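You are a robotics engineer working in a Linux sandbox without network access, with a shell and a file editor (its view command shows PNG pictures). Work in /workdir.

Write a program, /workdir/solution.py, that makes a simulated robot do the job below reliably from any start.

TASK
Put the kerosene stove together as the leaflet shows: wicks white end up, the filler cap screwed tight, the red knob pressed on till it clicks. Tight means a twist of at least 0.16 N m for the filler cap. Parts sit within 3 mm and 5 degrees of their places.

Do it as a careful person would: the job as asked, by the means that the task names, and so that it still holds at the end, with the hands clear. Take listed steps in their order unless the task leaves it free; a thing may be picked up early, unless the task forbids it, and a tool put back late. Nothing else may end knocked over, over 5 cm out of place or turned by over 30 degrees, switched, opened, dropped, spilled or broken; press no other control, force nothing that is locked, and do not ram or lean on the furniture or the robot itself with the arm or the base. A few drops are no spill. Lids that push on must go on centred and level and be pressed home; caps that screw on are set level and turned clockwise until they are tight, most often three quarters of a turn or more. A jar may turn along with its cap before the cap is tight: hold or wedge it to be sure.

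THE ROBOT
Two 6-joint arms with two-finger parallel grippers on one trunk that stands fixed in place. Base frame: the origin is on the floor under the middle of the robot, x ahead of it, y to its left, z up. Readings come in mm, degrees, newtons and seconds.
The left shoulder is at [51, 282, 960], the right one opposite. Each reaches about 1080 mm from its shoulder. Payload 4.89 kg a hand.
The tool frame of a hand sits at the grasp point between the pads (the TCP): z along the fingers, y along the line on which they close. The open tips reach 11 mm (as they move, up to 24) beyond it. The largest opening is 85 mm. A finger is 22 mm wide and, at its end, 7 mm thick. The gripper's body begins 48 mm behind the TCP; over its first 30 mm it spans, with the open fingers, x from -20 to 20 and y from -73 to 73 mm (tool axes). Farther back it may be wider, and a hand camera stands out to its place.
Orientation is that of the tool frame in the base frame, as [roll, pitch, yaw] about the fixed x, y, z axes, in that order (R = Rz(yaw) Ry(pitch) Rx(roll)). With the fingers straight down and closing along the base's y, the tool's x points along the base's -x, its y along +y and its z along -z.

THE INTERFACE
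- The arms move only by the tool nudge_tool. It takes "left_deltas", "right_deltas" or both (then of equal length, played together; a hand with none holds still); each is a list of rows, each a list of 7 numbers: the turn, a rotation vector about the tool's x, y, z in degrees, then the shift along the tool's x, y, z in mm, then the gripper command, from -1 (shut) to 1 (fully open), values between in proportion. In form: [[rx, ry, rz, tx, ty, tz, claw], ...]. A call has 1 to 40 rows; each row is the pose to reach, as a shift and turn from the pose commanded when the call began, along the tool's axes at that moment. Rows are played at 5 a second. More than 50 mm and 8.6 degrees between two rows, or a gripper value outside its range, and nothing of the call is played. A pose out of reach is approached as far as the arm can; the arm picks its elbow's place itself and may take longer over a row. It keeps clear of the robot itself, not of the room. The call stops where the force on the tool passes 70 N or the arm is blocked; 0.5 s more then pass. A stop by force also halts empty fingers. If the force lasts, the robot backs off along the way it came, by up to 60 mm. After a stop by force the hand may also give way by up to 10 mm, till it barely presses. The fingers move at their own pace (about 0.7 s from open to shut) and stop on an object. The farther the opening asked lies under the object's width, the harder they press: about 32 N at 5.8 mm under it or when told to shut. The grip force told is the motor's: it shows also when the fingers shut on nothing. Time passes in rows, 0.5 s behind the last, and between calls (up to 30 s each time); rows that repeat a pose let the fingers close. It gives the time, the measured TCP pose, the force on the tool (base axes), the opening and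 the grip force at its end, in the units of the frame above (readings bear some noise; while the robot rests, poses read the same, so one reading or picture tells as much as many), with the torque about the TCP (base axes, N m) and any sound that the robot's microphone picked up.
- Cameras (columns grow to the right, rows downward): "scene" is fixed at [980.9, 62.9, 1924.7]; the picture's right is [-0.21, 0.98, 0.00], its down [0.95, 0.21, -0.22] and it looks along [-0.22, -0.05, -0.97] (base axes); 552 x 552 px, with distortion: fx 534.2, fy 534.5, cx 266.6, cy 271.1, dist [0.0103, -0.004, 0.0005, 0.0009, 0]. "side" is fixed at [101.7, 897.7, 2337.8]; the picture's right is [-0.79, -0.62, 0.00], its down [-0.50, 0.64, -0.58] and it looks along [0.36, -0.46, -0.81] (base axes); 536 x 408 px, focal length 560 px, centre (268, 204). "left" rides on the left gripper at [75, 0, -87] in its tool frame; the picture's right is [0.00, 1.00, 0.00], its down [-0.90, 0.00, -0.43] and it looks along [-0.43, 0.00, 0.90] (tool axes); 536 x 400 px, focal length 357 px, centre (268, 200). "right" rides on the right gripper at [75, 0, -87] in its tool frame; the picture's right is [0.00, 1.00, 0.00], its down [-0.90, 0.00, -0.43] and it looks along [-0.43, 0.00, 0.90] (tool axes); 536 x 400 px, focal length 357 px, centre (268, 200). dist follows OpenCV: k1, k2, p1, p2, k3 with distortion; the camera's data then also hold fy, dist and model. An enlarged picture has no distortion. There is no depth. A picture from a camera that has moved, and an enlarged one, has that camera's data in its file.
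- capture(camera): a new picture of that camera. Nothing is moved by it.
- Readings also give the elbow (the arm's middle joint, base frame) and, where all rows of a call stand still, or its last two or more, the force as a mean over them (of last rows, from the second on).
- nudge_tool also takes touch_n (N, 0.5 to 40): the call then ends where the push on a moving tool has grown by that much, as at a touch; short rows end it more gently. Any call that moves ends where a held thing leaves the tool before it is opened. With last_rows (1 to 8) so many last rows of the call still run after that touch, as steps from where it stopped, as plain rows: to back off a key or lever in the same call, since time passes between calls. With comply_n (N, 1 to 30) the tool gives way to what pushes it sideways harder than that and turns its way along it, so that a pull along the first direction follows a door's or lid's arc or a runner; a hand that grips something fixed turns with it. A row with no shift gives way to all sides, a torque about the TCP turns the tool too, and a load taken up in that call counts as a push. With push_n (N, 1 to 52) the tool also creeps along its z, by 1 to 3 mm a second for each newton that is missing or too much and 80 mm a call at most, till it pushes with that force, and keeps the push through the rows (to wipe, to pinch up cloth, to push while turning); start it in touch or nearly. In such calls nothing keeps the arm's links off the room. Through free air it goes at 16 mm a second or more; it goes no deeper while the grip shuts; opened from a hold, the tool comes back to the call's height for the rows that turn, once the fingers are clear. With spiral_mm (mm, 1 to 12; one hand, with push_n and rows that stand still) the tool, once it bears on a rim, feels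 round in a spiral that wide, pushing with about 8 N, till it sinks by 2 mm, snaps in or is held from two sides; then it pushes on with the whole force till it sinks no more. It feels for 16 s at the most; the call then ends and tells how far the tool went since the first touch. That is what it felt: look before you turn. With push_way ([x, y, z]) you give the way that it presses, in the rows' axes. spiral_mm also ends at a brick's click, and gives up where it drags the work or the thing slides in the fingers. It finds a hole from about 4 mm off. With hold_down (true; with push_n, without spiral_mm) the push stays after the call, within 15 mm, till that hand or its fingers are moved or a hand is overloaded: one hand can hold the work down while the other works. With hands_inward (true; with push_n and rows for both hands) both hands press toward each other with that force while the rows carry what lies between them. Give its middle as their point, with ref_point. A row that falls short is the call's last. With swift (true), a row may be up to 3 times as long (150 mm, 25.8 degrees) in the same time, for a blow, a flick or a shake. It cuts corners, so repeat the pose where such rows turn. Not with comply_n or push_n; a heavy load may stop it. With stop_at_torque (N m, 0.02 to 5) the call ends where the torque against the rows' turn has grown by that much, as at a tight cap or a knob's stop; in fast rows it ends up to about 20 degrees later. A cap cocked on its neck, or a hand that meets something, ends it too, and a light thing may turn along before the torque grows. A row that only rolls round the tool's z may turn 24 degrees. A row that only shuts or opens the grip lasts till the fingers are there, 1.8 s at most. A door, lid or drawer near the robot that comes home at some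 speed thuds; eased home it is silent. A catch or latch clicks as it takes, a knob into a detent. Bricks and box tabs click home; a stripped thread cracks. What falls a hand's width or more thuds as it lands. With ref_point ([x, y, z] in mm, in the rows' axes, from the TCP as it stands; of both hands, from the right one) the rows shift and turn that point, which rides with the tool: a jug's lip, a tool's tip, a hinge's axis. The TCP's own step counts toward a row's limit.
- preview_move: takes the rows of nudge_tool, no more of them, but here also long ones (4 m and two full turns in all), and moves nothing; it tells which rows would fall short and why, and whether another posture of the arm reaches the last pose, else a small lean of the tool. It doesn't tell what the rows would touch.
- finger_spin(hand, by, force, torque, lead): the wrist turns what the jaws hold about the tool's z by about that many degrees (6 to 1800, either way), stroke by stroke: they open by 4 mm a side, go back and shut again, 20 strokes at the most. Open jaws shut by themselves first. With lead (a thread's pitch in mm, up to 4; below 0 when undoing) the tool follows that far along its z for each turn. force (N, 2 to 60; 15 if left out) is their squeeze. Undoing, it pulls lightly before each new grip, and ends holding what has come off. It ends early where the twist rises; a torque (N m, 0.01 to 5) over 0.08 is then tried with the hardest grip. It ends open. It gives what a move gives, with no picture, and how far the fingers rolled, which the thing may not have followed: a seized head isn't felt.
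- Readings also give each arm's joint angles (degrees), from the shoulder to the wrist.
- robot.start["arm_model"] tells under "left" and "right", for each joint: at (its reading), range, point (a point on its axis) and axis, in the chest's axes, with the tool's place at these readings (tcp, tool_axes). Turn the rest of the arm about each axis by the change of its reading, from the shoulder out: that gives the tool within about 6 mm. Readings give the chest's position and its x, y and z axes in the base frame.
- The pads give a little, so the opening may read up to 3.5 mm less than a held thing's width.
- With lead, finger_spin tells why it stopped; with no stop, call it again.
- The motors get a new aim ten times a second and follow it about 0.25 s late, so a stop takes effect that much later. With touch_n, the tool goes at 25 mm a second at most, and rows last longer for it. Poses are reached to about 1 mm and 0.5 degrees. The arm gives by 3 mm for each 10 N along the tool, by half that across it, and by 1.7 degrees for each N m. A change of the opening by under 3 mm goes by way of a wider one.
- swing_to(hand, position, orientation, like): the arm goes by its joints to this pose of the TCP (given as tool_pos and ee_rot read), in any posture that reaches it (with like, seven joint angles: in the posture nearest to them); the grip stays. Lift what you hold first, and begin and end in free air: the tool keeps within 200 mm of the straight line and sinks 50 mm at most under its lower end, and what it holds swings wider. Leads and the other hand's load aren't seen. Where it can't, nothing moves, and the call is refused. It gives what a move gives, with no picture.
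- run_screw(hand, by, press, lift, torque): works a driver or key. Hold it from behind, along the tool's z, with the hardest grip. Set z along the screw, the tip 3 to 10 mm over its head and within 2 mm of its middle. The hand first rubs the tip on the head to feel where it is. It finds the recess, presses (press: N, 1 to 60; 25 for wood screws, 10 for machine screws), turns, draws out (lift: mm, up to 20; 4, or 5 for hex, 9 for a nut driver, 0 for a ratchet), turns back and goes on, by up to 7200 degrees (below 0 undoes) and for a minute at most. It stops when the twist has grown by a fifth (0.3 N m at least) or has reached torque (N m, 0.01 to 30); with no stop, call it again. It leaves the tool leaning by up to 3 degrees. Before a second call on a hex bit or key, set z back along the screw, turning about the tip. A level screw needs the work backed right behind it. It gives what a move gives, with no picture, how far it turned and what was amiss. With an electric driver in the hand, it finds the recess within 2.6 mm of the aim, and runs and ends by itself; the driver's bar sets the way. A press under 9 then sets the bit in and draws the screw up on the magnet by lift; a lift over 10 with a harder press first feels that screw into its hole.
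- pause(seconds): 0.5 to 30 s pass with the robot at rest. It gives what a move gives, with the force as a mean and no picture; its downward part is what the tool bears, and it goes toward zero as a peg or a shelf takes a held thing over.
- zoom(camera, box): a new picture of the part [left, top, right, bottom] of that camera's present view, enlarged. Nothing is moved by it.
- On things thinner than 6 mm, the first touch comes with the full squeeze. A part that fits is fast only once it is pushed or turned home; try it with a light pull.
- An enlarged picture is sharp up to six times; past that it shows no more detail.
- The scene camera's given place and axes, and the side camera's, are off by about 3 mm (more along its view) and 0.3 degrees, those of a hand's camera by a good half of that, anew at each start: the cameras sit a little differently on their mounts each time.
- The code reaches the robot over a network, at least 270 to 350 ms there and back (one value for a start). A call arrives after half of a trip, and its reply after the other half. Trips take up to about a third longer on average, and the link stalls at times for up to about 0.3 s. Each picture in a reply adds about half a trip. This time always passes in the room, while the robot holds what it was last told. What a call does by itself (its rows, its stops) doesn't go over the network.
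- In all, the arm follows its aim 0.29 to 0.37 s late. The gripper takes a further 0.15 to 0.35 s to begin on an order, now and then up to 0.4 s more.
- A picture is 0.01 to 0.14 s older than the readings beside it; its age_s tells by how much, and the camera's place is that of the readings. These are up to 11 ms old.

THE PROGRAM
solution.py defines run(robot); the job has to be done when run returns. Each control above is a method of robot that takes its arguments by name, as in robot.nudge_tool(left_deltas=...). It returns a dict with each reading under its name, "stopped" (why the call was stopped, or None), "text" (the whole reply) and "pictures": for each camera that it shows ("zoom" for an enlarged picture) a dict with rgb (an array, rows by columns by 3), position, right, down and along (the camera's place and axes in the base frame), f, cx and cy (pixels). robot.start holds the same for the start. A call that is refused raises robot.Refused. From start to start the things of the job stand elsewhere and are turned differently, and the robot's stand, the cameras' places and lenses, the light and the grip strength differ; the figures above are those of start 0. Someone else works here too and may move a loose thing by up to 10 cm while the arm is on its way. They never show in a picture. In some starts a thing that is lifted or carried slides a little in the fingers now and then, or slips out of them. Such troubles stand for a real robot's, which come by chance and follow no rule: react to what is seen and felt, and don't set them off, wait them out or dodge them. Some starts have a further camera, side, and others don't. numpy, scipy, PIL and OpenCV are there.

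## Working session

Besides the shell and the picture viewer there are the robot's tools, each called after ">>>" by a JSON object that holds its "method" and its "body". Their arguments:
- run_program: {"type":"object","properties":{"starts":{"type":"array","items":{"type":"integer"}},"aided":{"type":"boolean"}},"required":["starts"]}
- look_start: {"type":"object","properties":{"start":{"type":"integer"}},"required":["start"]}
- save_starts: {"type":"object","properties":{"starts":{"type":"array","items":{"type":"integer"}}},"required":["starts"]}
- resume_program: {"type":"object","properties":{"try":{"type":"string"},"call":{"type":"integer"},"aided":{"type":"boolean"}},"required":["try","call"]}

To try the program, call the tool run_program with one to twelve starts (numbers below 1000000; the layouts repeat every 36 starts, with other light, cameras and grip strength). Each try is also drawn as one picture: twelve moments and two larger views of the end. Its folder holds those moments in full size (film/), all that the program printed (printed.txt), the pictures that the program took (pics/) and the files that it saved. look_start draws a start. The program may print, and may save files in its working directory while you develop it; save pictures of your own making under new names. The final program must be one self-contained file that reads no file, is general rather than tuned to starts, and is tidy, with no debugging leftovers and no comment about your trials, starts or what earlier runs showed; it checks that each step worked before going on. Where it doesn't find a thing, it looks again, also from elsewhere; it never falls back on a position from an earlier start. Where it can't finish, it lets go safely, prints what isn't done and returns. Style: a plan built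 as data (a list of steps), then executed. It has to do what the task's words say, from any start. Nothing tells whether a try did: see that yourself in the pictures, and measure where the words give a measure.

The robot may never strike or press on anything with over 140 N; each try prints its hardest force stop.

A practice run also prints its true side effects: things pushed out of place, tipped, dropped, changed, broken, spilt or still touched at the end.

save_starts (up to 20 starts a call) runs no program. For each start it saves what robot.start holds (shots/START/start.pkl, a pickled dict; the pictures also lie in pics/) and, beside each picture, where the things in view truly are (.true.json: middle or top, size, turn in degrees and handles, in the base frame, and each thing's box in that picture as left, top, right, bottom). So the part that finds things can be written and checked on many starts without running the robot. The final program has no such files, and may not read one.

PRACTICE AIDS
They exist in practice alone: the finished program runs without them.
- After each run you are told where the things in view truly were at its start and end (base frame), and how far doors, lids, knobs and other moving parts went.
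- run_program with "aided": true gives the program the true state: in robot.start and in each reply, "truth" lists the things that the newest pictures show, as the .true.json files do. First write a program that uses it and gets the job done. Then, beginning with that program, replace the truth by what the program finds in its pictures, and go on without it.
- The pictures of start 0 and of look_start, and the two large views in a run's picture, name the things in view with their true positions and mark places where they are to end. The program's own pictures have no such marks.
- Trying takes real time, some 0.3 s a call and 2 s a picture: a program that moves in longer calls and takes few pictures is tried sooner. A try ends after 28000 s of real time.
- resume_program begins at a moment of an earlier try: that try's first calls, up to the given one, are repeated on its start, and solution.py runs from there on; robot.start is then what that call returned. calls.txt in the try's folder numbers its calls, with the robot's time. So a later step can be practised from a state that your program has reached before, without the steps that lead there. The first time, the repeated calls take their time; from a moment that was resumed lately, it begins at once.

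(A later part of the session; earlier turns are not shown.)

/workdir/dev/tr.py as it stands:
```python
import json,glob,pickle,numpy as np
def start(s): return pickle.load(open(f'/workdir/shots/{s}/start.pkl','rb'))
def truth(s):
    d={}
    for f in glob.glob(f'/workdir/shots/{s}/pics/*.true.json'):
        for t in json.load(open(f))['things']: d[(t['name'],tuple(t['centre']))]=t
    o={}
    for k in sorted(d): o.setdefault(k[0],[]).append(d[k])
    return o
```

```bash
cd /workdir && cat src/p2_sight.py
```

```text
# ------------------------------------------------------------------------------------- pictures

class View:
    """One picture and the camera that took it."""

    def __init__(self, picture, arm=None):
        self.rgb, self.arm = picture['rgb'], arm
        u, _, vt = np.linalg.svd(np.array([picture['right'], picture['down'], picture['along']]).T)
        self.told = Pose(np.array(picture['position'], float), u @ vt)
        self.focal = np.array([picture['f'], picture.get('fy', picture['f'])])
        self.centre = np.array([picture['cx'], picture['cy']]) - 0.5
        self.distortion = picture.get('dist')
        self.size = np.array(self.rgb.shape[1::-1])
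        self.hidden = np.zeros(self.rgb.shape[:2], np.uint8)
        self.tones = cv2.GaussianBlur(np.sqrt(self.rgb.astype(np.float32) + 4) * 16, (0, 0), 0.7)
        self.slack = 0.35 if arm and arm.calibrated else 0.8        # how far an outline may be off
        self.fields = {}

    @property
    def camera(self):
        return self.told.shifted(-self.arm.bias) @ self.arm.mount_error if self.arm else self.told

    def project(self, points, camera=None):
        camera = camera or self.camera
        local = (points - camera.p) @ camera.R
        xy = local[..., :2] / np.maximum(local[..., 2:], 1.0)
        if self.distortion is not None:
            k1, k2, p1, p2, k3 = self.distortion
            x, y = np.moveaxis(np.clip(xy, -1.5, 1.5), -1, 0)
            r2 = x * x + y * y
            gain = 1 + r2 * (k1 + r2 * (k2 + r2 * k3))
            xy = np.stack([x * gain + 2 * p1 * x * y + p2 * (r2 + 2 * x * x),
                           y * gain + p1 * (r2 + 2 * y * y) + 2 * p2 * x * y], -1)
        return self.centre + self.focal * xy

    def scale(self, point):
        """Pixels to the mm at that point."""
        return self.focal[0] / np.linalg.norm(point - self.told.p)

    def at(self, image, pixels):
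        spot = np.clip(np.round(pixels).astype(int), 0, self.size - 1)
        return image[spot[..., 1], spot[..., 0]]

    def shows(self, pixels):
        return np.all((pixels > 3) & (pixels < self.size - 4), -1) & (self.at(self.hidden, pixels) == 0)

    def hide(self, bodies):
        """Marks what these convex bodies cover."""
        for corners in bodies:
            if self.camera.inverse()(corners)[:, 2].min() > 20:
                hull = cv2.convexHull(self.project(corners).astype(np.int32))
                cv2.fillConvexPoly(self.hidden, hull, 1)
                cv2.polylines(self.hidden, [hull], True, 1, 5)

    def edge_field(self, blur):
        """For each pixel a complex number: twice the angle of its edge, near 1 in size if clear."""
        blur = max(round(2 * blur) / 2, 0.5)
        if blur not in self.fields:
            tones = cv2.GaussianBlur(self.tones, (0, 0), blur)
            gx, gy = (cv2.Sobel(tones, cv2.CV_32F, *order, scale=0.125) for order in ((1, 0), (0, 1)))
            edges = ((gx + 1j * gy) ** 2).sum(-1) / ((gx ** 2 + gy ** 2).sum(-1) + 16 / (1 + blur ** 2))
            edges[[0, -1]] = edges[:, [0, -1]] = 0
            self.fields[blur] = edges
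        return np.where(self.hidden, 0, self.fields[blur])

    def nearest_edges(self, pixels, normals, reach):
        """Offsets along the normals to the clearest edges within reach, and which were found."""
        steps = np.arange(-reach - 1, reach + 1.01, 0.25)
        rays = pixels[:, None] + steps[:, None] * normals[:, None]
        tones = np.stack([map_coordinates(self.tones[..., channel], [rays[..., 1], rays[..., 0]],
                                          order=1, mode='nearest') for channel in range(3)], -1)
        slope, steps = np.linalg.norm(tones[:, 4:] - tones[:, :-4], axis=-1), steps[2:-2]
        peak = (slope[:, 1:-1] >= slope[:, :-2]) & (slope[:, 1:-1] > slope[:, 2:])
        merit = peak * slope[:, 1:-1] * np.exp(-(steps[1:-1] / reach) ** 2)
        best, rows = merit.argmax(1) + 1, np.arange(len(pixels))
        before, top, after = (slope[rows, best + k] for k in (-1, 0, 1))
        offsets = steps[best] + 0.125 * (before - after) / np.minimum(before - 2 * top + after, -1e-6)
        return offsets, (merit.max(1) > 0) & (top > 2.5)


def moved(pose, motion, pivot):
    """The pose after a shift (first three) and a turn about the pivot (last three)."""
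    turn = rotation(motion[3:])
    return Pose(pivot + turn @ (pose.p - pivot) + motion[:3], turn @ pose.R)


def lattice(**ranges):
    """All motions on a grid, from (reach, step) for any of x, y, z, rx, ry, rz."""
    axes = [np.arange(-reach, reach + step / 2, step)
            for reach, step in (ranges.get(name, (0, 1)) for name in ('x', 'y', 'z', 'rx', 'ry', 'rz'))]
    return np.stack(np.meshgrid(*axes, indexing='ij'), -1).reshape(-1, 6)


def shifts(frame, **ranges):
    """All shifts on a grid along the axes of a frame."""
    return lattice(**ranges) @ np.kron(np.eye(2), frame.R.T)


class Match:
    """Lays the outline of a part over pictures of it, in which other things may cover it."""

    def __init__(self, kind, views, others=()):
        self.kind, self.views, self.others = kind, views, others

    def traces(self, pose):
        """For each view: the outline's visible points, their pixels and their normals there."""
        for view in self.views:
            eye = view.camera.p
            curves = self.kind.outline(pose.inverse()(eye))
            if not curves:
                continue
            points = np.vstack(curves)
            ahead = points + 0.1 * unit(np.vstack([np.gradient(curve, axis=0) for curve in curves]))
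            pixels = view.project(pose(points))
            normals = unit(view.project(pose(ahead)) - pixels)[:, ::-1] * [1, -1]
            seen = view.shows(pixels) & ~Thing(self.kind, pose).covers(eye, pose(points), -1.0)
            for other in self.others:
                seen &= ~other.covers(eye, pose(points), 0.8)
            if seen.sum() > 5:
                yield view, points[seen], pixels[seen], normals[seen]

    def scores(self, pose, motions, pivot, tolerance):
        """For each motion, how well the moved outline lies on edges (up to 1)."""
        turns, total, count = rotation(motions[:, 3:]).transpose(0, 2, 1), np.zeros(len(motions)), 0
        for view, points, _, normals in self.traces(pose):
            edges = view.edge_field(tolerance * view.scale(pose.p))
            for some in (slice(k, k + 500) for k in range(0, len(motions), 500)):
                places = (pose(points) - pivot) @ turns[some] + (pivot + motions[some, None, :3])
                total[some] += (view.at(edges, view.project(places)) @ (normals @ [1, -1j]) ** 2).real
            count += len(points)
        return total / max(count, 20)

    def search(self, poses, motions, pivot, tolerance):
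        """The best that the motions make of any of the poses."""
        scores = np.array([self.scores(pose, motions, pivot, tolerance) for pose in poses])
        start, motion = np.unravel_index(scores.argmax(), scores.shape)
        return moved(poses[start], motions[motion], pivot)

    def merit(self, pose, tolerance):
        return self.scores(pose, lattice(), pose.p, tolerance)[0]

    def roam(self, poses):
        """The best that a random search, narrowing in rounds, makes of any of the poses."""
        kind, random = self.kind, np.random.default_rng(0)
        turn = np.degrees(1 / max(kind.size, 30))
        for spread, keep in ((8.0, 16), (4.0, 8), (2.0, 4), (1.0, 1)):
            motions = np.vstack([np.zeros(6), random.normal(0, spread * np.repeat([1, turn], 3), (3000, 6))])
            tolerance = 0.4 + spread / 4
            poses = [self.search([pose], motions, pose(kind.middle), tolerance) for pose in poses]
            poses = sorted(poses, key=lambda pose: -self.merit(pose, tolerance))[:keep]
        return poses[0]

    def tint(self, tint, points):
        """How strong a tint is at these points."""
        return np.mean([np.median(np.log(view.at(view.tones, view.project(points))) @ tint) for view in self.views])

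    def extent(self, pose):
        """How many points of the outline are in sight."""
        return sum(len(points) for _, points, _, _ in self.traces(pose))

    def sightings(self, pose, reach):
        """The edges found within so many mm of the outline."""
        found = []
        for view, points, pixels, normals in self.traces(pose):
            offsets, good = view.nearest_edges(pixels, normals, max(1.5, reach * view.scale(pose.p)))
            found.append((view, points[good], (pixels + offsets[:, None] * normals)[good], normals[good]))
        return found

    @staticmethod
    def misses(pose, sightings):
        return np.concatenate([np.zeros(0)] + [((view.project(pose(points)) - pixels) * normals).sum(1)
                                               for view, points, pixels, normals in sightings])

    def refine(self, pose, freedom, pivot, reaches=(2.0, 1.0, 0.6)):
        """Fits the pose; freedom tells how far it may be off in each of the six motions."""
        basis = np.diag(np.array(freedom, float))
        basis = basis[basis.any(1)]
        amounts = np.zeros(len(basis))
        for reach in reaches:
            sightings = self.sightings(moved(pose, amounts @ basis, pivot), reach)
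            amounts = least_squares(
                lambda x: np.append(self.misses(moved(pose, x @ basis, pivot), sightings), 0.7 * x),
                amounts, loss='cauchy', f_scale=max(reach, 0.5), max_nfev=15).x
        return moved(pose, amounts @ basis, pivot)

    def support(self, pose):
        """The share of the visible outline that lies on an edge of the right direction."""
        hits = []
        for view, _, pixels, normals in self.traces(pose):
            slack = max(0.8, view.slack * view.scale(pose.p))
            offsets, good = view.nearest_edges(pixels, normals, 2 * slack)
            edges = view.at(view.edge_field(0.8), pixels + offsets[:, None] * normals)
            aligned = (edges * (normals @ [1, -1j]) ** 2).real > 0.6 * np.abs(edges)
            hits += list(good & aligned & (np.abs(offsets) < slack))
        return sum(hits) / max(len(hits), 20)

    def fit_standing(self, pose, reach, turns=(0,)):
        """Fits a thing that stands flat on the table, up to so far from where it is expected."""
        turn, poses = 4 if self.kind.symmetry else 0, [pose @ standing(ORIGIN, yaw) for yaw in turns]
        pose = self.search(poses, lattice(x=(reach, 1.5), y=(reach, 1.5), rz=(turn, 1)), pose.p, 1.0)
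        pose = self.search([pose], lattice(x=(3, 0.5), y=(3, 0.5), rz=(turn / 4, 0.5)), pose.p, 0.4)
        return self.refine(pose, (3, 3, 0, 0, 0, turn / 2), pose.p, (1.5, 1.0, 0.6))

    def fit_turn(self, pose):
        """Fits the tank's turn: its sockets tell it but for quarter turns; spindle and neck are not green."""
        def likelihood(option):
            green = sum(self.tint(GREEN, option(circle(5, 83, place))) for place in (SPINDLE, NECK))
            return self.support(option) - 0.1 * green

        pose = self.fit_standing(pose, 3, range(0, 90, 6))
        quarters = [pose @ standing(ORIGIN, yaw) for yaw in range(0, 360, 90)]
        return self.fit_standing(max(quarters, key=likelihood), 1.5)

    def fit_stored(self, pose):
        """Fits a wick or a post that leans in its hole."""
        lean = np.degrees(6 / self.kind.height)
        pose = self.search([pose], lattice(rx=(lean, lean / 8), ry=(lean, lean / 8)), pose.p, 0.7)
        return self.refine(pose, (0.5, 0.5, 0, 2, 2, 0), pose.p, (1.2, 0.6))

    def best(self, *poses):
        """The pose that lies best on the edges; the first one unless another is clearly better."""
        return poses[np.argmax([self.support(pose) + 0.03 * (pose is poses[0]) for pose in poses])]

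    def polish(self, pose, pivot):
        """Fits all freedoms from near by. A rod is also tried along its length, which its flanks do not tell."""
        freedom = (3, 3, 3, 3, 3, 2 if self.kind.symmetry or pose.lean > 20 else 0)
        pose = self.refine(pose, freedom, pivot, (1.5, 0.8, 0.5))
        if self.kind not in RODS:
            return pose
        along = self.search([pose], shifts(pose, z=(20, 0.5)), pivot, 0.5)
        return self.best(pose, self.refine(along, freedom, pivot, (0.8, 0.5)))

    def fit_across(self, pose):
        """Fits a part to a single picture, which tells little of its distance if it is thin."""
        pose = self.search([pose], shifts(self.views[0].camera, x=(3, 0.5), y=(3, 0.5)), pose.p, 0.5)
        freedom = np.repeat([self.kind.radius / 25, 0.3], 3)
        return self.refine(pose, freedom, pose(self.kind.middle), (1.2, 0.8))

    def fit_free(self, pose, pivot):
        """Fits all freedoms of a part. If it is not near the pose, it may have slid, swung or rolled."""
        lean = np.degrees(1.5 / max(self.kind.height, self.kind.radius, 30))
        fit = self.polish(pose, pivot)
        if self.support(fit) < 0.72:
            motions = lattice(x=(3, 1.5), y=(3, 1.5), z=(12, 1.5), rx=(5 * lean, lean), ry=(5 * lean, lean))
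            fit = self.best(fit, self.polish(self.search([pose], motions, pivot, 1.0), pivot))
        if self.support(fit) < 0.62:
            lower = [pose.shifted(-z * UP) for z in np.linspace(0, min(self.kind.size, 30), 6)]
            fit = self.best(fit, self.polish(self.roam([fit, *lower]), pivot))
        return fit

    def fit_lying(self, pose):
        """Fits a rod that lies flat on the table near that pose. Many places are tried, as its gleam misleads."""
        place, heading = np.array([*pose(self.kind.middle)[:2], TABLE]), bearing(pose.R[:, 2])
        near, fits = lattice(x=(1.5, 0.5), y=(1.5, 0.5), rz=(1, 0.5)), []
        for aside, turn in product(range(-15, 16, 3), np.arange(-10, 11, 2.5)):
            start = self.kind.lying(place + polar(aside, heading + 90), heading + turn)
            fits.append(self.search([start], near, start(self.kind.middle), 0.4))
        return max(fits, key=lambda fit: self.support(fit) + self.rod_colour(fit))

    def rod_colour(self, pose):
        """How well the colours suit a rod, up to 0.3: a wick's foot is brass, a post is unlike either side."""
        scores, weights = [0.0], [1]
        for view, points, _, _ in self.traces(pose):
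            tint, axis = Match(self.kind, [view]).tint, pose(points * UP)
            across = 11 * unit(np.cross(pose.R[:, 2], view.told.p - pose.p))
            if self.kind is WICK:
                score = tint(BRASS, pose(line(3 * UP, 10 * UP))) - tint(BRASS, pose(line(32 * UP, 39 * UP)))
            else:
                score = 1.8 * min(abs(tint(WOOD, axis + aside) - tint(WOOD, axis)) for aside in (across, -across))
            scores.append(score)
            weights.append(len(points))
        return min(np.average(scores, weights=weights), 0.3)

    def hollow_foot(self, pose):
        """How clearly the hole in a part's foot is seen (up to 0.5) or missed (-0.5); 0 if it faces away."""
        rim, shares = Kind('hole', [], lambda eye: hollow(eye, self.kind.bore)), []
        for view in self.views if self.kind.bore else ():
            match = Match(rim, [view], self.others)
            if match.extent(pose) >= 20:
                fit = match.search([pose], shifts(pose, x=(1.5, 0.5), y=(1.5, 0.5)), pose.p, 0.3)
                shares.append(match.support(match.refine(fit, (1, 1, 1, 0, 0, 0), pose.p, (0.6,))))
        return np.mean(shares or 0.5) - 0.5

    def likelihood(self, pose):
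        """How well a pose suits the pictures, with what tells the part's ends apart."""
        if self.kind in TUBES:
            return self.support(pose) + 0.5 * np.sign(pose.R[2, 2] - 0.3 * pose.R[0, 2])
        if self.kind is WICK:
            return self.support(pose) + self.rod_colour(pose)
        if self.kind is POST:
            ends = Match(Kind('ends', POST.solids, post_ends), self.views, self.others)
            return self.support(pose) + self.rod_colour(pose) + ends.support(pose)
        ends = self.hollow_foot(pose) - self.hollow_foot(self.kind.reversed(pose))
        return self.support(pose) + ends + 0.1 * pose.R[2, 2]

    def right_way_round(self, pose):
        """Fits a part both ways round, and tells which end is its top."""
        options = (pose, self.kind.reversed(pose))
        return max((self.polish(option, option(self.kind.middle)) for option in options), key=self.likelihood)


class Survey:
    """The table as a picture shows it from above, for finding things by their tints."""
    STEP, BORDER = 2.0, 70

    def __init__(self, view):
        self.view, self.layers = view, {}
        self.logs = np.log(view.rgb.astype(np.float32) + 6)
        self.xs, self.ys = np.arange(420, 1320, self.STEP), np.arange(-860, 800, self.STEP)
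        self.grid = np.stack(np.meshgrid(self.xs, self.ys, TABLE, indexing='ij'), -1)[:, :, 0]
        top = self.rectified(0)
        middle = (np.abs(self.grid[..., 0] - 870) < 200) & (np.abs(self.grid[..., 1]) < 480)
        self.colour = np.nanmedian(top[middle], 0)
        self.edge = max(self.near_edge(top[:, np.abs(self.ys - y) < 200]) for y in (-200, 200))

    def rectified(self, z):
        pixels = self.view.project(self.grid + z * UP).astype(np.float32)
        return cv2.remap(self.logs, pixels[..., 0], pixels[..., 1], cv2.INTER_LINEAR,
                         borderValue=(np.nan,) * 3)

    def near_edge(self, strip):
        """Where the dark floor gives way to the table."""
        rise = np.nan_to_num(strip[4:, :, 1] - strip[:-4, :, 1])
        return self.xs[2:-2][np.median(rise, 1)[self.xs[2:-2] < 800].argmax()]

    def layer(self, tint, z):
        """How strong the tint is at that height, and how much the colour there is the table's."""
        if (tuple(tint), z) not in self.layers:
            logs = np.nan_to_num(self.rectified(z) - self.colour)
            cast = np.hypot(0.6 * (logs[..., 0] - logs[..., 1]), logs[..., 1] - logs[..., 2])
            bare = np.clip(1.7 - cast / 0.1, 0.4, 1) if tint is not GREEN else np.ones_like(cast)
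            self.layers[tuple(tint), z] = logs @ tint.astype(np.float32), bare
        return self.layers[tuple(tint), z]

    def tint_scores(self, kind, yaw, cells):
        """How well the probes of a kind stand out from the table, for each of the cells."""
        def shifted(image, offset):
            steps = np.round(turn @ offset / self.STEP).astype(int)
            return image[tuple(slice(c.start + k, c.stop + k, c.step) for c, k in zip(cells, steps))]

        total, turn = 0, rotation(yaw * UP)
        for tint, point, beside in kind.probes:
            own, best = shifted(self.layer(tint, point[2])[0], point), -0.5
            for spot in beside:
                other, bare = (shifted(image, spot) for image in self.layer(tint, spot[2]))
                best = np.maximum(best, np.minimum(own - other, 1) * bare)
            total = total + best
        return total / len(kind.probes)

    def candidates(self, kind, others, count):
        """The best places for such a thing on the table, clear of the others, with their scores."""
        whole = [slice(self.BORDER, len(axis) - self.BORDER, 2) for axis in (self.xs, self.ys)]
        places = self.grid[tuple(whole)]
        yaws = np.linspace(0, kind.symmetry, 18 if kind.symmetry == 180 else 1, False)
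        score = np.max([self.tint_scores(kind, yaw, whole) for yaw in yaws], 0)
        score[places[..., 0] < self.edge] = -1
        for other in others:
            score[other.room(places) < 0.7 * kind.solids[0].outer] = -1
        for _ in range(count):
            cell = np.unravel_index(score.argmax(), score.shape)
            score[flat(places - places[cell]) < 40] = -1
            near = [slice(c.start + 2 * k - 2, c.start + 2 * k + 3) for c, k in zip(whole, cell)]
            yaws = np.arange(0, kind.symmetry or 1, 3.0)
            fine = np.array([self.tint_scores(kind, yaw, near) for yaw in yaws])
            weights = np.exp((fine - fine.max()) / 0.02)
            place = np.average(self.grid[tuple(near)].reshape(-1, 3), 0, weights.sum(0).ravel())
            yield float(fine.max()), standing(place, yaws[weights.sum((1, 2)).argmax()])

    def guesses(self, kind, others):
        """Likely places for such a thing, the best first. Tubes have little colour, so outlines count too."""
        found = list(self.candidates(kind, others, 30 if kind is INNER else 8 if kind in TUBES else 2))
        if kind in TUBES:
            match, around = Match(kind, [self.view]), lattice(x=(32, 2), y=(32, 2))
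            fits = [(score, match.search([pose], around, pose.p, 1.5)) for score, pose in found]
            found = [(min(score, 0.46), pose) for score, pose in found[:1]]
            found += [(min(score + 0.3, match.merit(pose, 1.5)), pose) for score, pose in fits
                      if all(other.room(pose.p) > 0.7 * kind.radius for other in others)]
        return [pose for score, pose in sorted(found, key=lambda entry: -entry[0])[:5] if score > 0.45]
```

```bash
cd /workdir && cat dev/hook.py && echo ------- && cat dev/inject.py && echo ------- && cat dev/world.py && echo ------ && cat dev/lib.py && echo ----- && cat dev/lv.py && echo ---- && cat dev/stat.py && ls dev runs | head -120
```

```text
# ===== practice logging (not part of the final program) =====
import pickle, time, traceback, re
np.set_printoptions(suppress=True, precision=1, linewidth=200)
TXT = open('log.txt', 'w'); _print = print
def print(*a):
    _print(*a, file=TXT, flush=True)
    if not str(a[0]).startswith((' ', '==')) and not CTX.get('quiet'): _print(*[str(x)[:130] for x in a], f'#{len(LOG)}')
LOG = []; T0 = time.time(); CTX = {'step': '', 'calls': 0}
def _f(p): return f'[{p.p[0]:.1f} {p.p[1]:.1f} {p.p[2]:.1f} lean {p.lean:.1f} yaw {p.yaw:.1f}]'
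def _extra(rep):
    extra = [l[:260] for l in rep['text'].split('\n') if l and not l.startswith(('left_', 'right_', 'time_s', 'chest', 'left joints', 'right joints'))]
    return re.sub(r'stopped in row (\d+) .{0,14} the force on the tool changed by as much as was asked[^|]*', r'TOUCH@\1', ' | '.join(extra))
class Spy:
    def __init__(self, robot): self.r = robot; self.start = robot.start; self.Refused = robot.Refused
    def __getattr__(self, name):
        def call(**k):
            rep = getattr(self.r, name)(**k); CTX['calls'] += 1; CTX['truth'] = rep.get('truth')
            if name in ('nudge_tool', 'finger_spin'):
                h = k.get('hand') or ('left' if 'left_deltas' in k else 'right'); rows = k.get(h + '_deltas', [])
                g = {x: y for x, y in k.items() if not x.endswith('deltas') and x not in ('push_way', 'hand')}
                print(f"   {CTX['calls']}{h[0]} t{rep['time_s']:.0f} n{len(rows)} {np.array(rep[h + '_tool_pos'])} F{np.array(rep[h + '_force'])} g{rep[h + '_finger_gap']}/{rep[h + '_grip_force']:.0f} {g or ''} {_extra(rep)}")
            return rep
        return call
_vinit = View.__init__
def vinit(self, picture, arm=None):
    _vinit(self, picture, arm); self.id = len(LOG)
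    ok, jpg = cv2.imencode('.png', self.rgb)
    LOG.append(dict(truth=CTX.get('truth'), step=CTX['step'], png=jpg, pic={k: v for k, v in picture.items() if k != 'rgb'}, arm=arm and arm.name, fits=[], cam=(self.camera.p, self.camera.R),
                    things=[(t.kind.name, t.pose.p, t.pose.R) for t in (CTX['job'].things if 'job' in CTX else []) if t.known], tool=arm and (arm.pose.p, arm.pose.R, arm.opening)))
View.__init__ = vinit
_support = Match.support
def support(self, pose):
    s = _support(self, pose); n = 0
    for v in self.views:
        pix = np.vstack([np.zeros((0, 2))] + [t[2] for t in Match(self.kind, [v], self.others).traces(pose)]).astype('f4'); n += len(pix)
        LOG[v.id]['fits'].append(dict(kind=self.kind.name, p=pose.p, R=pose.R, s=s, views=[w.id for w in self.views], hidden=np.packbits(v.hidden), cam=(v.camera.p, v.camera.R), pix=pix))
    line = f'   see {self.kind.name} {[v.id for v in self.views]} {s:.2f}/{n} {_f(pose)}'
    if line != CTX.get('last'): print(line)
    CTX['last'] = line
    return s
Match.support = support
_guesses = Survey.guesses
def guesses(self, kind, others):
    r = _guesses(self, kind, others); print(f'   survey {kind.name}', [p.p[:2].astype(int).tolist() for p in r]); return r
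Survey.guesses = guesses
def wrapm(name, after):
    f = getattr(Job, name)
    def g(self, *a, **k):
        r = f(self, *a, **k); after(self, r, *a, **k); return r
    setattr(Job, name, g)
wrapm('calibrate', lambda j, r, arm: print('  CAL', arm.name, arm.bias, arm.mount_error.p, rotation_vector(arm.mount_error.R).round(2).tolist(), _f(j.tank.pose), 'scene', j.scene_error))
wrapm('grasp', lambda j, r, t, *a, **k: print('  GRASP', t.kind.name, r.name, f'head {heading_of(r.pose):.0f} tilt {180-r.pose.lean:.0f} gap {r.opening} hold', t.place.p))
wrapm('sits', lambda j, r, arm, t: print('  SITS', t.kind.name, r, t.pose.p - j.seat_pose(t.seat).p, f'lean {t.pose.lean:.1f}'))
wrapm('lead', lambda j, r, t, look, tile: print('  LEAD', len(LOG) - 1, tile[:2], f'{r[0]:.2f}', r[1] and _f(r[1])))
def _truth(t):
    c = [x for x in CTX.get('truth') or [] if t.kind.name in x['name']]
    if not c: return ''
    x = min(c, key=lambda x: np.linalg.norm(x['centre'] - t.middle)); return f"err {t.middle - x['centre']} tilt {x['tilt']}"
wrapm('seek', lambda j, r, t: print('found', t.kind.name, 'on', t.on and t.on.kind.name, t.middle.astype(int), f'lean {t.pose.lean:.0f} to {bearing(t.pose.R[:, 2]):.0f}', _truth(t)))
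wrapm('put', lambda j, r, arm, on, place: print('put on', on and on.kind.name, _f(place)))
_measure = Job.measure
def measure(self, thing, views, *a, **k):
    arm = thing.held; b = thing.place
    r = _measure(self, thing, views, *a, **k)
    if arm:
        pv = b.inverse()([0, 0, 15]); d = thing.place(pv) - b(pv); w = rotation_vector(thing.place.R @ b.R.T)
        print('  HELD', thing.kind.name, r, 'slid', d, 'turn', w, 'BIG' * int(np.abs(d).max() > 2.5 or np.abs(w[:2]).max() > 4))
    return r
Job.measure = measure
_attempt = Job.attempt
def attempt(self, step):
    CTX['step'] = step.title; CTX['job'] = self
    if CTX.get('dump'): pickle.dump(LOG, open('log.pkl', 'wb'))
    print(f'== {step.title} ({time.time() - T0:.0f}s real, call {CTX["calls"]})')
    return _attempt(self, step)
Job.attempt = attempt
_run = run
def run(robot):
    try:
        _run(Spy(robot))
    except Exception:
        _print(traceback.format_exc()[-1200:])
    pickle.dump(LOG, open('log.pkl', 'wb'))
    print(f'END {time.time() - T0:.0f}s real')
-------

CTX['dump'] = True
CHANCE = {'wick': 0.3, 'post': 0.3}
def _run(robot):
    job = Job(robot); rng = np.random.default_rng(int(abs(robot.start['left_tool_pos'][0]) * 10) + SEED); done = set(); inner = robot.r; mode = {}
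    CTX['quiet'] = True
    class Dropper:
        def __getattr__(self, name): return getattr(inner, name)
        def nudge_tool(self, **k):
            for arm in job.arms:
                rows = k.get(arm.name + '_deltas'); t = arm.load
                if not (rows and t and t.seat) or t in done: continue
                way = arm.aim.R @ rows[-1][3:6]
                if mode.setdefault(t, rng.random() < 0.75) and way[2] > 50 or flat(way) > 60:
                    done.add(t)
                    if rng.random() < CHANCE.get(t.kind.name, 0.45):
                        n = int(rng.integers(0, min(len(rows), 4))); wide = (t.kind.grip.width + 4) / 42.5 - 1
                        rows = rows[:n + 3] + [rows[min(n + 2, len(rows) - 1)]] * 3
                        rows = [r[:6] + [wide if i >= n else -1.0] for i, r in enumerate(rows)]
                        rows = (rows + [rows[-1][:6] + [-1.0]] * 5)[:40]
                        rep = dict(inner.nudge_tool(**{arm.name + '_deltas': rows})); print('DROP', t.kind.name, f'row {n}')
                        return rep
            return inner.nudge_tool(**k)
    robot.r = Dropper(); ok = bad = 0
    for index, step in enumerate(PLAN):
        if job.attempt(step): ok += 1; continue
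        print('FAILED', step.title); _print('FAILED', step.title); bad += 1
        job.give_up()
        for t in job.things[1:]:
            if t.lost: job.things.remove(t)
        if index < 3 or job.tank.lost or bad > 1: break
    _print('steps', ok, 'failed', bad)
SEED = 0
-------
# offline world for planning tests
import sys; sys.path.insert(0,'/workdir/dev')
from lib import *
import re, types
def world(run, upto):
    """Job with the things where the log last saw them before that text, and the seats filled so far."""
    s=int(run.split('_')[1]); start=pickle.load(open(f'/workdir/shots/{s%36 if s%36<20 else 0}/start.pkl','rb'))
    job=Job(types.SimpleNamespace(start=start)); job.edge=Survey(job.whole_scene).edge
    T=open('/workdir/runs/%03d_start%d/log.txt'%(int(run.split('_')[0]),s)).read(); T=T[:T.index(upto)]
    for t in job.things[:10]:
        m=[m for m in re.findall(r'see '+t.kind.name+r' \[\d+\] ([\d.]+)/\d+ \[(\S+) (\S+) 740.0 lean 0.0 yaw (\S+)\]',T) if float(m[0])>0.7]
        if t.kind is TANK: yaw=float(re.findall(r'see tank \[\d+\] [\d.]+/\d+ \[\S+ \S+ (?:739\.\d|740\.[1-9]) lean 0.0 yaw (\S+)\]',T)[-1])
        t.place,t.lost=standing([float(m[-1][1]),float(m[-1][2]),740],yaw if t.kind is TANK else float(m[-1][3])),False
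    steps=re.findall(r'== (.*) \(',T)[:-1]
    for st in PLAN:
        if st.arguments and st.title in steps:
            seat=st.arguments[0]; t=min((t for t in job.things if t.kind is seat.kind and not t.seat),key=lambda t:t.pose.p[0]+0.3*abs(t.pose.p[1])); t.on,t.place,t.seat=job.tank,standing(seat.place),seat
    for a in job.arms: a.calibrated=True
    return job, next(st.arguments[0] for st in PLAN if st.title==re.findall(r'== (.*) \(',T)[-1])
def lay(job,kind,middle,heading,k=0):
    t=[t for t in job.things if t.kind is kind and not t.seat][k]; t.on=None; t.place=kind.lying(np.array(middle,float)-kind.radius*UP,heading); return t
------
import pickle, glob, sys
exec(''.join(open(f'/workdir/src/{f}').read() for f in ('p1_parts.py', 'p2_sight.py', 'p3_arm.py', 'p4_bench.py', 'p5_job.py')))
np.set_printoptions(suppress=True, precision=2, linewidth=200)
def load(run): return pickle.load(open('/workdir/runs/%03d_start%s/log.pkl' % (int(run.split('_')[0]), run.split('_')[1]), 'rb'))
def view(L, i, k=-1):
    e = L[i]; v = View({**e['pic'], 'rgb': cv2.imdecode(e['png'], 1)}); v.id = i; v.slack = 0.35 if e['arm'] else 0.8
    if 'cam' in e: v.told = Pose(*e['cam'])
    if e['fits']:
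        f = e['fits'][k]; v.told = Pose(*f['cam']); h, w = v.hidden.shape
        v.hidden = np.unpackbits(f['hidden'])[:h * w].reshape(h, w).copy()
    return v
def pose_of(L, i, k=-1): f = L[i]['fits'][k]; return Pose(f['p'], f['R'])
def draw(match, pose, s=1.5):
    ims = []
    for v in match.views:
        im = cv2.resize(v.rgb, None, fx=s, fy=s, interpolation=cv2.INTER_CUBIC)
        for t in Match(match.kind, [v], match.others).traces(pose):
            for p in t[2]: cv2.circle(im, tuple(int(x) for x in np.round(((p + .5) * s - .5) * 16)), 14, (0, 255, 255), -1, cv2.LINE_AA, 4)
        ims.append(im)
    return ims
def sheet(ims, cols=3, name='/tmp/v.png', scale=1):
    H = max(i.shape[0] for i in ims); W = max(i.shape[1] for i in ims)
    out = np.zeros((-(-len(ims) // cols) * H, min(cols, len(ims)) * W, 3), np.uint8)
    for k, im in enumerate(ims):
        y, x = k // cols * H, k % cols * W; out[y:y + im.shape[0], x:x + im.shape[1]] = im
    cv2.imwrite(name, cv2.resize(out, None, fx=scale, fy=scale, interpolation=cv2.INTER_AREA)[..., ::-1])
def fitshape(make, par, views, pose, floor=-np.inf, reaches=(1.2, 0.8, 0.5, 0.4), free=(1, 1, 0, 0, 0, 0), fixed=()):
    """make(par) -> outline function with a constant number of points."""
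    names = [n for n in par if n not in fixed]; x0 = np.array([par[n] for n in names], float); x = np.r_[np.zeros(6), x0]; free = np.array(free)
    def pts(x, v):
        P = moved(pose, x[:6] * free, pose.p); C = make({**par, **dict(zip(names, x[6:]))})(pose.inverse()(v.camera.p))
        return P(np.vstack(C)), P(np.vstack(C) + .1 * unit(np.vstack([np.gradient(c, axis=0) for c in C])))
    for reach in reaches:
        obs = []
        for v in views:
            a, b = pts(x, v); pix = v.project(a); n = unit(v.project(b) - pix)[:, ::-1] * [1, -1]
            o, g = v.nearest_edges(pix, n, max(1.5, reach * v.scale(pose.p))); g &= v.shows(pix) & (a[:, 2] > floor)
            obs.append((v, pix + o[:, None] * n, n, g))
        res = lambda x: np.concatenate([((v.project(pts(x, v)[0]) - e) * n).sum(1)[g] / v.scale(pose.p) * 3 for v, e, n, g in obs] + [0.3 * (x[6:] - x0), 0.01 * x[:6]])
        x = least_squares(res, x, loss='cauchy', f_scale=reach, max_nfev=30).x
    par = {**par, **dict(zip(names, x[6:].round(2).tolist()))}; P = moved(pose, x[:6] * free, pose.p)
    m = Match(Kind('k', [], make(par)), views, floor)
    print(par, P.p, f'lean {P.lean:.1f} yaw {P.yaw:.1f} support', [round(Match(m.kind, [v], floor).support(P), 2) for v in views])
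    return draw(m, P, 1.2)
-----
# view log pictures: lv.py RUN ids(py expr) [cols] [scale] [raw]
import sys, pickle, glob, cv2, numpy as np
run = sys.argv[1]
d = '/workdir/runs/%03d_start%s' % (int(run.split('_')[0]), run.split('_')[1])
L = pickle.load(open(d + '/log.pkl', 'rb'))
ids = eval(sys.argv[2]); ids = [ids] if isinstance(ids, int) else list(ids)
cols = int(sys.argv[3]) if len(sys.argv) > 3 else 2
sc = float(sys.argv[4]) if len(sys.argv) > 4 else 1.5
raw = len(sys.argv) > 5
ims = []
for i in ids:
    e = L[i]; im = cv2.imdecode(e['png'], 1)[..., ::-1].copy()
    h, w = im.shape[:2]; s = sc * 536 / w
    im = cv2.resize(im, None, fx=s, fy=s, interpolation=cv2.INTER_CUBIC)
    txt = f"{i % len(L)} {e['arm']} "
    last = {}
    for f in e['fits']: last[f['kind']] = f
    for n, f in enumerate(last.values()):
        txt += f"{f['kind'][:6]} {f['s']:.2f} "
        if raw: continue
        col = [(0, 255, 255), (255, 0, 255), (0, 255, 0)][n % 3]
        for p in f['pix']:
            cv2.circle(im, tuple(int(v) for v in np.round(((p + .5) * s - .5) * 16)), 16, col, -1, cv2.LINE_AA, 4)
    if last and not raw:
        hid = np.unpackbits(f['hidden'])[:h * w].reshape(h, w)
        cs, _ = cv2.findContours(cv2.resize(hid, im.shape[1::-1], interpolation=cv2.INTER_NEAREST), cv2.RETR_LIST, cv2.CHAIN_APPROX_SIMPLE)
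        cv2.drawContours(im, cs, -1, (255, 128, 0), 1)
    cv2.putText(im, txt, (4, 14), 0, 0.5, (0, 0, 0), 3); cv2.putText(im, txt, (4, 14), 0, 0.5, (255, 255, 255), 1)
    ims.append(im)
H = max(i.shape[0] for i in ims); W = max(i.shape[1] for i in ims)
rows = -(-len(ims) // cols); out = np.zeros((rows * H, min(cols, len(ims)) * W, 3), np.uint8)
for k, im in enumerate(ims):
    y, x = k // cols * H, k % cols * W; out[y:y + im.shape[0], x:x + im.shape[1]] = im
cv2.imwrite('/tmp/v.png', out); print(out.shape)
----
import sys, glob, re, numpy as np, collections
S = collections.defaultdict(list); H = collections.defaultdict(list)
for d in sorted(glob.glob(f'/workdir/runs/{int(sys.argv[1]):03d}_start*')):
    L = open(d + '/log.txt').read().split('\n'); step = ''; notes = []
    for l in L:
        if l.startswith('=='): step = l[3:].split(' (')[0].split()[-2:]; step = ' '.join(step)
        m = re.match(r'  SITS (.*) (True|False) \[(.*)\] lean (.*)', l)
        if m: v = np.array(m[3].split(), float); S[m[1]].append([np.hypot(*v[:2]), abs(v[2]), float(m[4])])
        if 'spiral_mm' in l: notes.append(f'spiral({step})')
        if 'BIG' in l: notes.append('BIG(' + re.sub(r' +', ' ', l[7:-4]) + ')')
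        if 'HELD' in l and 'False' in l: notes.append('unseen ' + step)
        if 'out of reach' in l: notes.append('reach ' + step)
        if 'left the tool' in l: notes.append('left ' + step)
        m = re.search(r'F\[(.*?)\]', l)
        if m and 'reach' not in step:
            f = np.linalg.norm(np.array(m[1].split(), float))
            if f > 12: notes.append(f'F{f:.0f}({step})')
        m = re.match(r'   see (.*) \[[\d, ]*\] ([\d.]+)/(\d+)', l)
        if m and step not in ('the parts',): H[m[1]].append(float(m[2]))
        if l and not l.startswith((' ', '==', 'END', 'The stove', 'put on')): notes.append('!' + l[:110])
    print(d.split('/')[-1], (re.search(r'g[\d.]+/([1-9]\d)', '\n'.join(L)) or '??')[1], 'N', '; '.join(notes)[:int(sys.argv[2]) if len(sys.argv) > 2 else 600])
print('SITS max xy,z,lean:', {k: np.max(v, 0).round(1).tolist() for k, v in S.items()})
print('support min/5%:', {k: (min(v), round(float(np.percentile(v, 5)), 2)) for k, v in H.items()})
dev:
a.py
c1.py
c2.py
crop.py
cut.py
drops.py
dry.py
dz.py
e1.py
e2.py
e3.py
e4.py
e5.py
e6.py
e7.py
e8.py
ed.py
f1.py
f2.py
f3.py
flip.py
haul.py
he.pkl
held.py
hook.py
inject.py
lay.pkl
lib.py
lm.py
lt.sh
lv.py
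m1.py
m2.py
m3.py
m4.py
m5.py
meas.py
mkres.py
msg.sh
near.py
resume.py
s1.py
s2.py
s3.py
stat.py
stats.py
t1.py
t_bore.py
t_bore2.py
t_bore3.py
t_cal.py
t_haul.py
t_lead.py
t_lead2.py
t_reach.py
t_sh.py
t_turn.py
t_u.py
t_wall.py
tr.py
w.py
wicks.py
world.py
x0.py
x1.py
x2.py

runs:
002_start0
003_start0
004_start0
005_start0
006_start0
007_start0
008_start0
009_start0
010_start0
011_start0
012_start0
013_start0
014_start0
015_start0
016_start0
017_start0
018_start1
018_start2
018_start3
018_start4
019_start10
019_start11
019_start12
019_start13
019_start14
019_start15
019_start4
019_start5
019_start6
019_start7
019_start8
019_start9
020_start11
020_start14
020_start15
020_start2
021_start0
021_start1
021_start16
021_start17
021_start18
021_start19
021_start2
021_start3
021_start9
022_start14
022_start16
022_start5
022_start7
023_start1
023_start14
```

```bash
cd /workdir && grep -n -v '^  ' runs/043_start15/log.txt | cut -c1-150 | sed -n 1,60p; cat dev/lt.sh; cat dev/near.py; cat dev/dry.py | head -60
```

```text
1:== find the parts (0s real, call 0)
29:== bring the tank within reach (40s real, call 13)
93:== calibrate the hand cameras (130s real, call 43)
136:== press the red knob on (162s real, call 54)
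150:DROP red knob row 1
152:press the red knob on: the red knob slipped out of the fingers
202:== screw the filler cap on (226s real, call 98)
218:DROP filler cap row 3
220:screw the filler cap on: the filler cap slipped out of the fingers
271:== bring the tank within reach (323s real, call 142)
272:== put wick 1 in (324s real, call 142)
309:== put wick 2 in (362s real, call 170)
321:DROP wick row 2
323:put wick 2 in: the wick slipped out of the fingers
494:found wick on None [ 615 -189  742] lean 87 to 103 
504:DROP wick row 2
506:put wick 2 in: the wick slipped out of the fingers
1973:put wick 2 in: the wick is not found
1974:FAILED put wick 2 in
1977:== put wick 3 in (1811s real, call 440)
1986:DROP wick row 0
1988:put wick 3 in: the wick slipped out of the fingers
2008:found wick on wick block [ 648 -238  765] lean 2 to 70 
2039:== put wick 4 in (1887s real, call 488)
2072:== put wick 5 in (1916s real, call 510)
2106:== put wick 6 in (1946s real, call 531)
2136:== put wick 7 in (1980s real, call 551)
2171:== put wick 8 in (2022s real, call 574)
2329:== set the inner chimney on (2101s real, call 608)
2343:DROP inner chimney row 2
2345:set the inner chimney on: the inner chimney slipped out of the fingers
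2393:== set the flame spreader on (2164s real, call 651)
2407:set the flame spreader on: the flame spreader slipped out of the fingers
2448:== set the outer chimney on (2222s real, call 692)
2466:put on None [937.7 -380.8 740.0 lean 0.0 yaw 0.0]
2475:set the outer chimney on: the outer chimney slipped out of the fingers
2523:== set the heat shield on (2326s real, call 749)
2556:== put post 1 in (2364s real, call 773)
2589:== put post 2 in (2396s real, call 794)
2621:== put post 3 in (2425s real, call 815)
2652:== put post 4 in (2454s real, call 834)
2683:== lay the pan support on (2484s real, call 854)
2693:DROP pan support row 1
2695:lay the pan support on: the pan support slipped out of the fingers
2709:lay the pan support on: the fingers met something above the pan support
2741:== take the hands away (2545s real, call 903)
2744:END 2549s real
#!/bin/bash
# lt.sh RUN_START from to   (e.g. 18_2)
r=${1%_*}; s=${1#*_}
sed -n "/$2/,/$3/p" /workdir/runs/$(printf %03d $r)_start$s/log.txt | sed -E "s/\{'touch_n': ([0-9.]+)\}/T\1/; s/ +/ /g; s/\[ /[/g" | uniq | cut -c1-${4:-220}

CTX['dump'] = True
def setup(job, kind):
    rng = CTX['rng']
    t = next(t for t in job.things if t.kind is kind and t.on)
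    tank = job.tank.pose
    for a in rng.permutation(np.arange(75, 290, 5)):
        place = tank.p + polar(170, a); goal = kind.lying(place, a + rng.choice([90, -90]) + rng.uniform(-8, 8))
        end = tank.p + polar(42, a)
        others = [o for o in job.placed(but=job.tank) if o.on is None]
        if place[0] < job.edge + 45 or min(o.room(place) for o in others) < kind.size + 35 or min(o.room(end) for o in others) < 135: continue
        if (job.plan_grasp(t, goal, ALL_TILTS, 60) or [0])[0] is job.nearest_arm(t.middle): break
    else:
        raise Missing('no setup')
    arm = job.grasp(t, goal, ALL_TILTS, 60); job.draw_out(arm); job.put(arm, None, goal)
    CTX['t'] = t
def push(job, kind):
    t = CTX['t']; tank = job.tank.pose
    job.confirm(t, job.close_views(t, t.points()))
    way = (t.middle - tank.p) * [1, 1, 0]
    job.slide_tank(standing(tank.p + unit(way) * (flat(way) - 125 - kind.radius - CTX['rng'].uniform(0, 5)), tank.yaw))
    for o in job.things:
        if o.kind is kind and o is not t: o.seat = 'other'
    t.lost, t.source = True, None
    job.survey()
    print('setup', t.middle, 'R', flat(t.middle - job.tank.pose.p).round(1), 'at', round(bearing(t.middle - job.tank.pose.p)))
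wrapm('drag', lambda j, r, t: print('dragged', t.middle, 'R', flat(t.middle - j.tank.pose.p).round(1)))
_run0 = _run
def _run(robot):
    CTX['rng'] = np.random.default_rng(int(abs(robot.start['left_tool_pos'][0]) * 10))
    kind = POST if CTX['rng'].random() < 0.4 else WICK
    step = next(s for s in PLAN if s.arguments and s.arguments[0].kind is kind)
    PLAN[3:] = [Step('setup', setup, (kind,)), Step('push', push, (kind,)), step, PLAN[-1]]
    _run0(robot)
Job.TRIES = 4
import sys,time,pickle
from tr import *
exec(''.join(open(f'/workdir/src/{n}.py').read() for n in('p1_parts','p2_sight','p3_arm','p4_bench','p5_job')))
np.set_printoptions(suppress=True,precision=0)
LAY=pickle.load(open('/workdir/dev/lay.pkl','rb'))
class Fake:
    def __init__(s,n):
        s.start=start(n);s.st=dict(s.start);s.rows=0;s.calls=0;s.pics=0;s.minspare=99
    def nudge_tool(s,**k):
        for a in s.job.arms:
            rows=k.get(a.name+'_deltas')
            if rows:
                assert len(rows)<=40
                r=np.array(rows);d=np.diff(np.vstack([np.zeros(7),r]),axis=0);assert np.linalg.norm(d[:,3:6],axis=1).max()<50,d
                s.rows+=len(rows);s.calls+=1
                for row in r: s.minspare=min(s.minspare,a.spare(a.aim@Pose(row[3:6],rotation(row[:3]))))
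                p=a.aim@Pose(r[-1,3:6],rotation(r[-1,:3]))
                s.st[a.name+'_tool_pos']=p.p;s.st[a.name+'_ee_rot']=Rotation.from_matrix(p.R).as_euler('xyz',degrees=True)
                s.st[a.name+'_finger_gap']=max(a.gap,s.width if a.gap==0 else 0)
        s.st['stopped']=None;s.st['text']='snap torque asked';return s.st
    def finger_spin(s,**k): return s.st
    def capture(s,camera,**k):
        s.pics+=1;a=[a for a in s.job.arms if a.name==camera][0];c=a.pose@CAMERA_MOUNT
        p=dict(rgb=np.zeros((40,53,3),'u1'),position=c.p,right=c.R[:,0],down=c.R[:,1],along=c.R[:,2],f=35.,cx=26,cy=20)
        return dict(pictures={camera:p,'zoom':p})
    zoom=capture
def survey(s):
    for a in s.arms: s.park(a)
    s.edge,L=s.robot.lay
    for t in s.things:
        if t.on is None: t.place=standing(*L[t.kind.name]);t.lost=False
def survey2(s):
    survey(s)
    for t in s.things:
        for a in s.arms: a.side_room=max(a.side_room,a.side*t.middle[1]+WALL_GAP)
Job.survey=survey2
Job.measure=lambda s,*a,**k:True
Match.extent=lambda s,p:99
Match.fit_standing=lambda s,p,*a:p
Arm.spin=lambda s,*a,**k:(720,True)
Job.check_neighbours=lambda s,*a:True
Job.both_views=lambda s,*a:[]
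Job.lower=lambda s,arm,pose,f=3:(arm.rise(-s.height_over(arm,pose)),0)[1]
def cal(s,arm): arm.calibrated=True
Job.calibrate=cal
_g=Job.grasp
def grasp(s,t,*a,**k):
    s.robot.width=t.kind.grip.width;arm=_g(s,t,*a,**k)
    c=Clutter(s.placed()).crowding(arm,arm.pose,t.kind.grip.approach,t)
    s.robot.log.append(f'{t.kind.name[:5]}:{arm.name[0]}{180-arm.pose.lean:.0f}/{wrap(bearing(arm.pose.R[:,1])-90):.0f}'+(f'!{c:.0f}' if c>12 else ''));return arm
Job.grasp=grasp
_l=Job.let_go
def let_go(s,arm,*a):
    s.robot.log or s.robot.log.append("");t=arm.load;c=Clutter(s.placed()).crowding(arm,arm.pose.shifted(4*UP*(t.kind is not TANK)),t.kind.grip.release,t);s.robot.log[-1]+=f'>{wrap(bearing(arm.pose.R[:,1])-90):.0f}'+(f'!{c:.0f}' if c>12 else '')+(f'{t.pose.p[:2]}' if t is s.tank else '')
    _l(s,arm,*a)
Job.let_go=let_go
if __name__=='__main__':
  for n in eval(sys.argv[1]):
    t0=time.time();r=Fake(n);r.lay=LAY[n];r.log=[];j=Job(r);r.job=j
    if n==9: r.lay[1]['inner chimney']=(np.array([657,-297,740.]),0)
```

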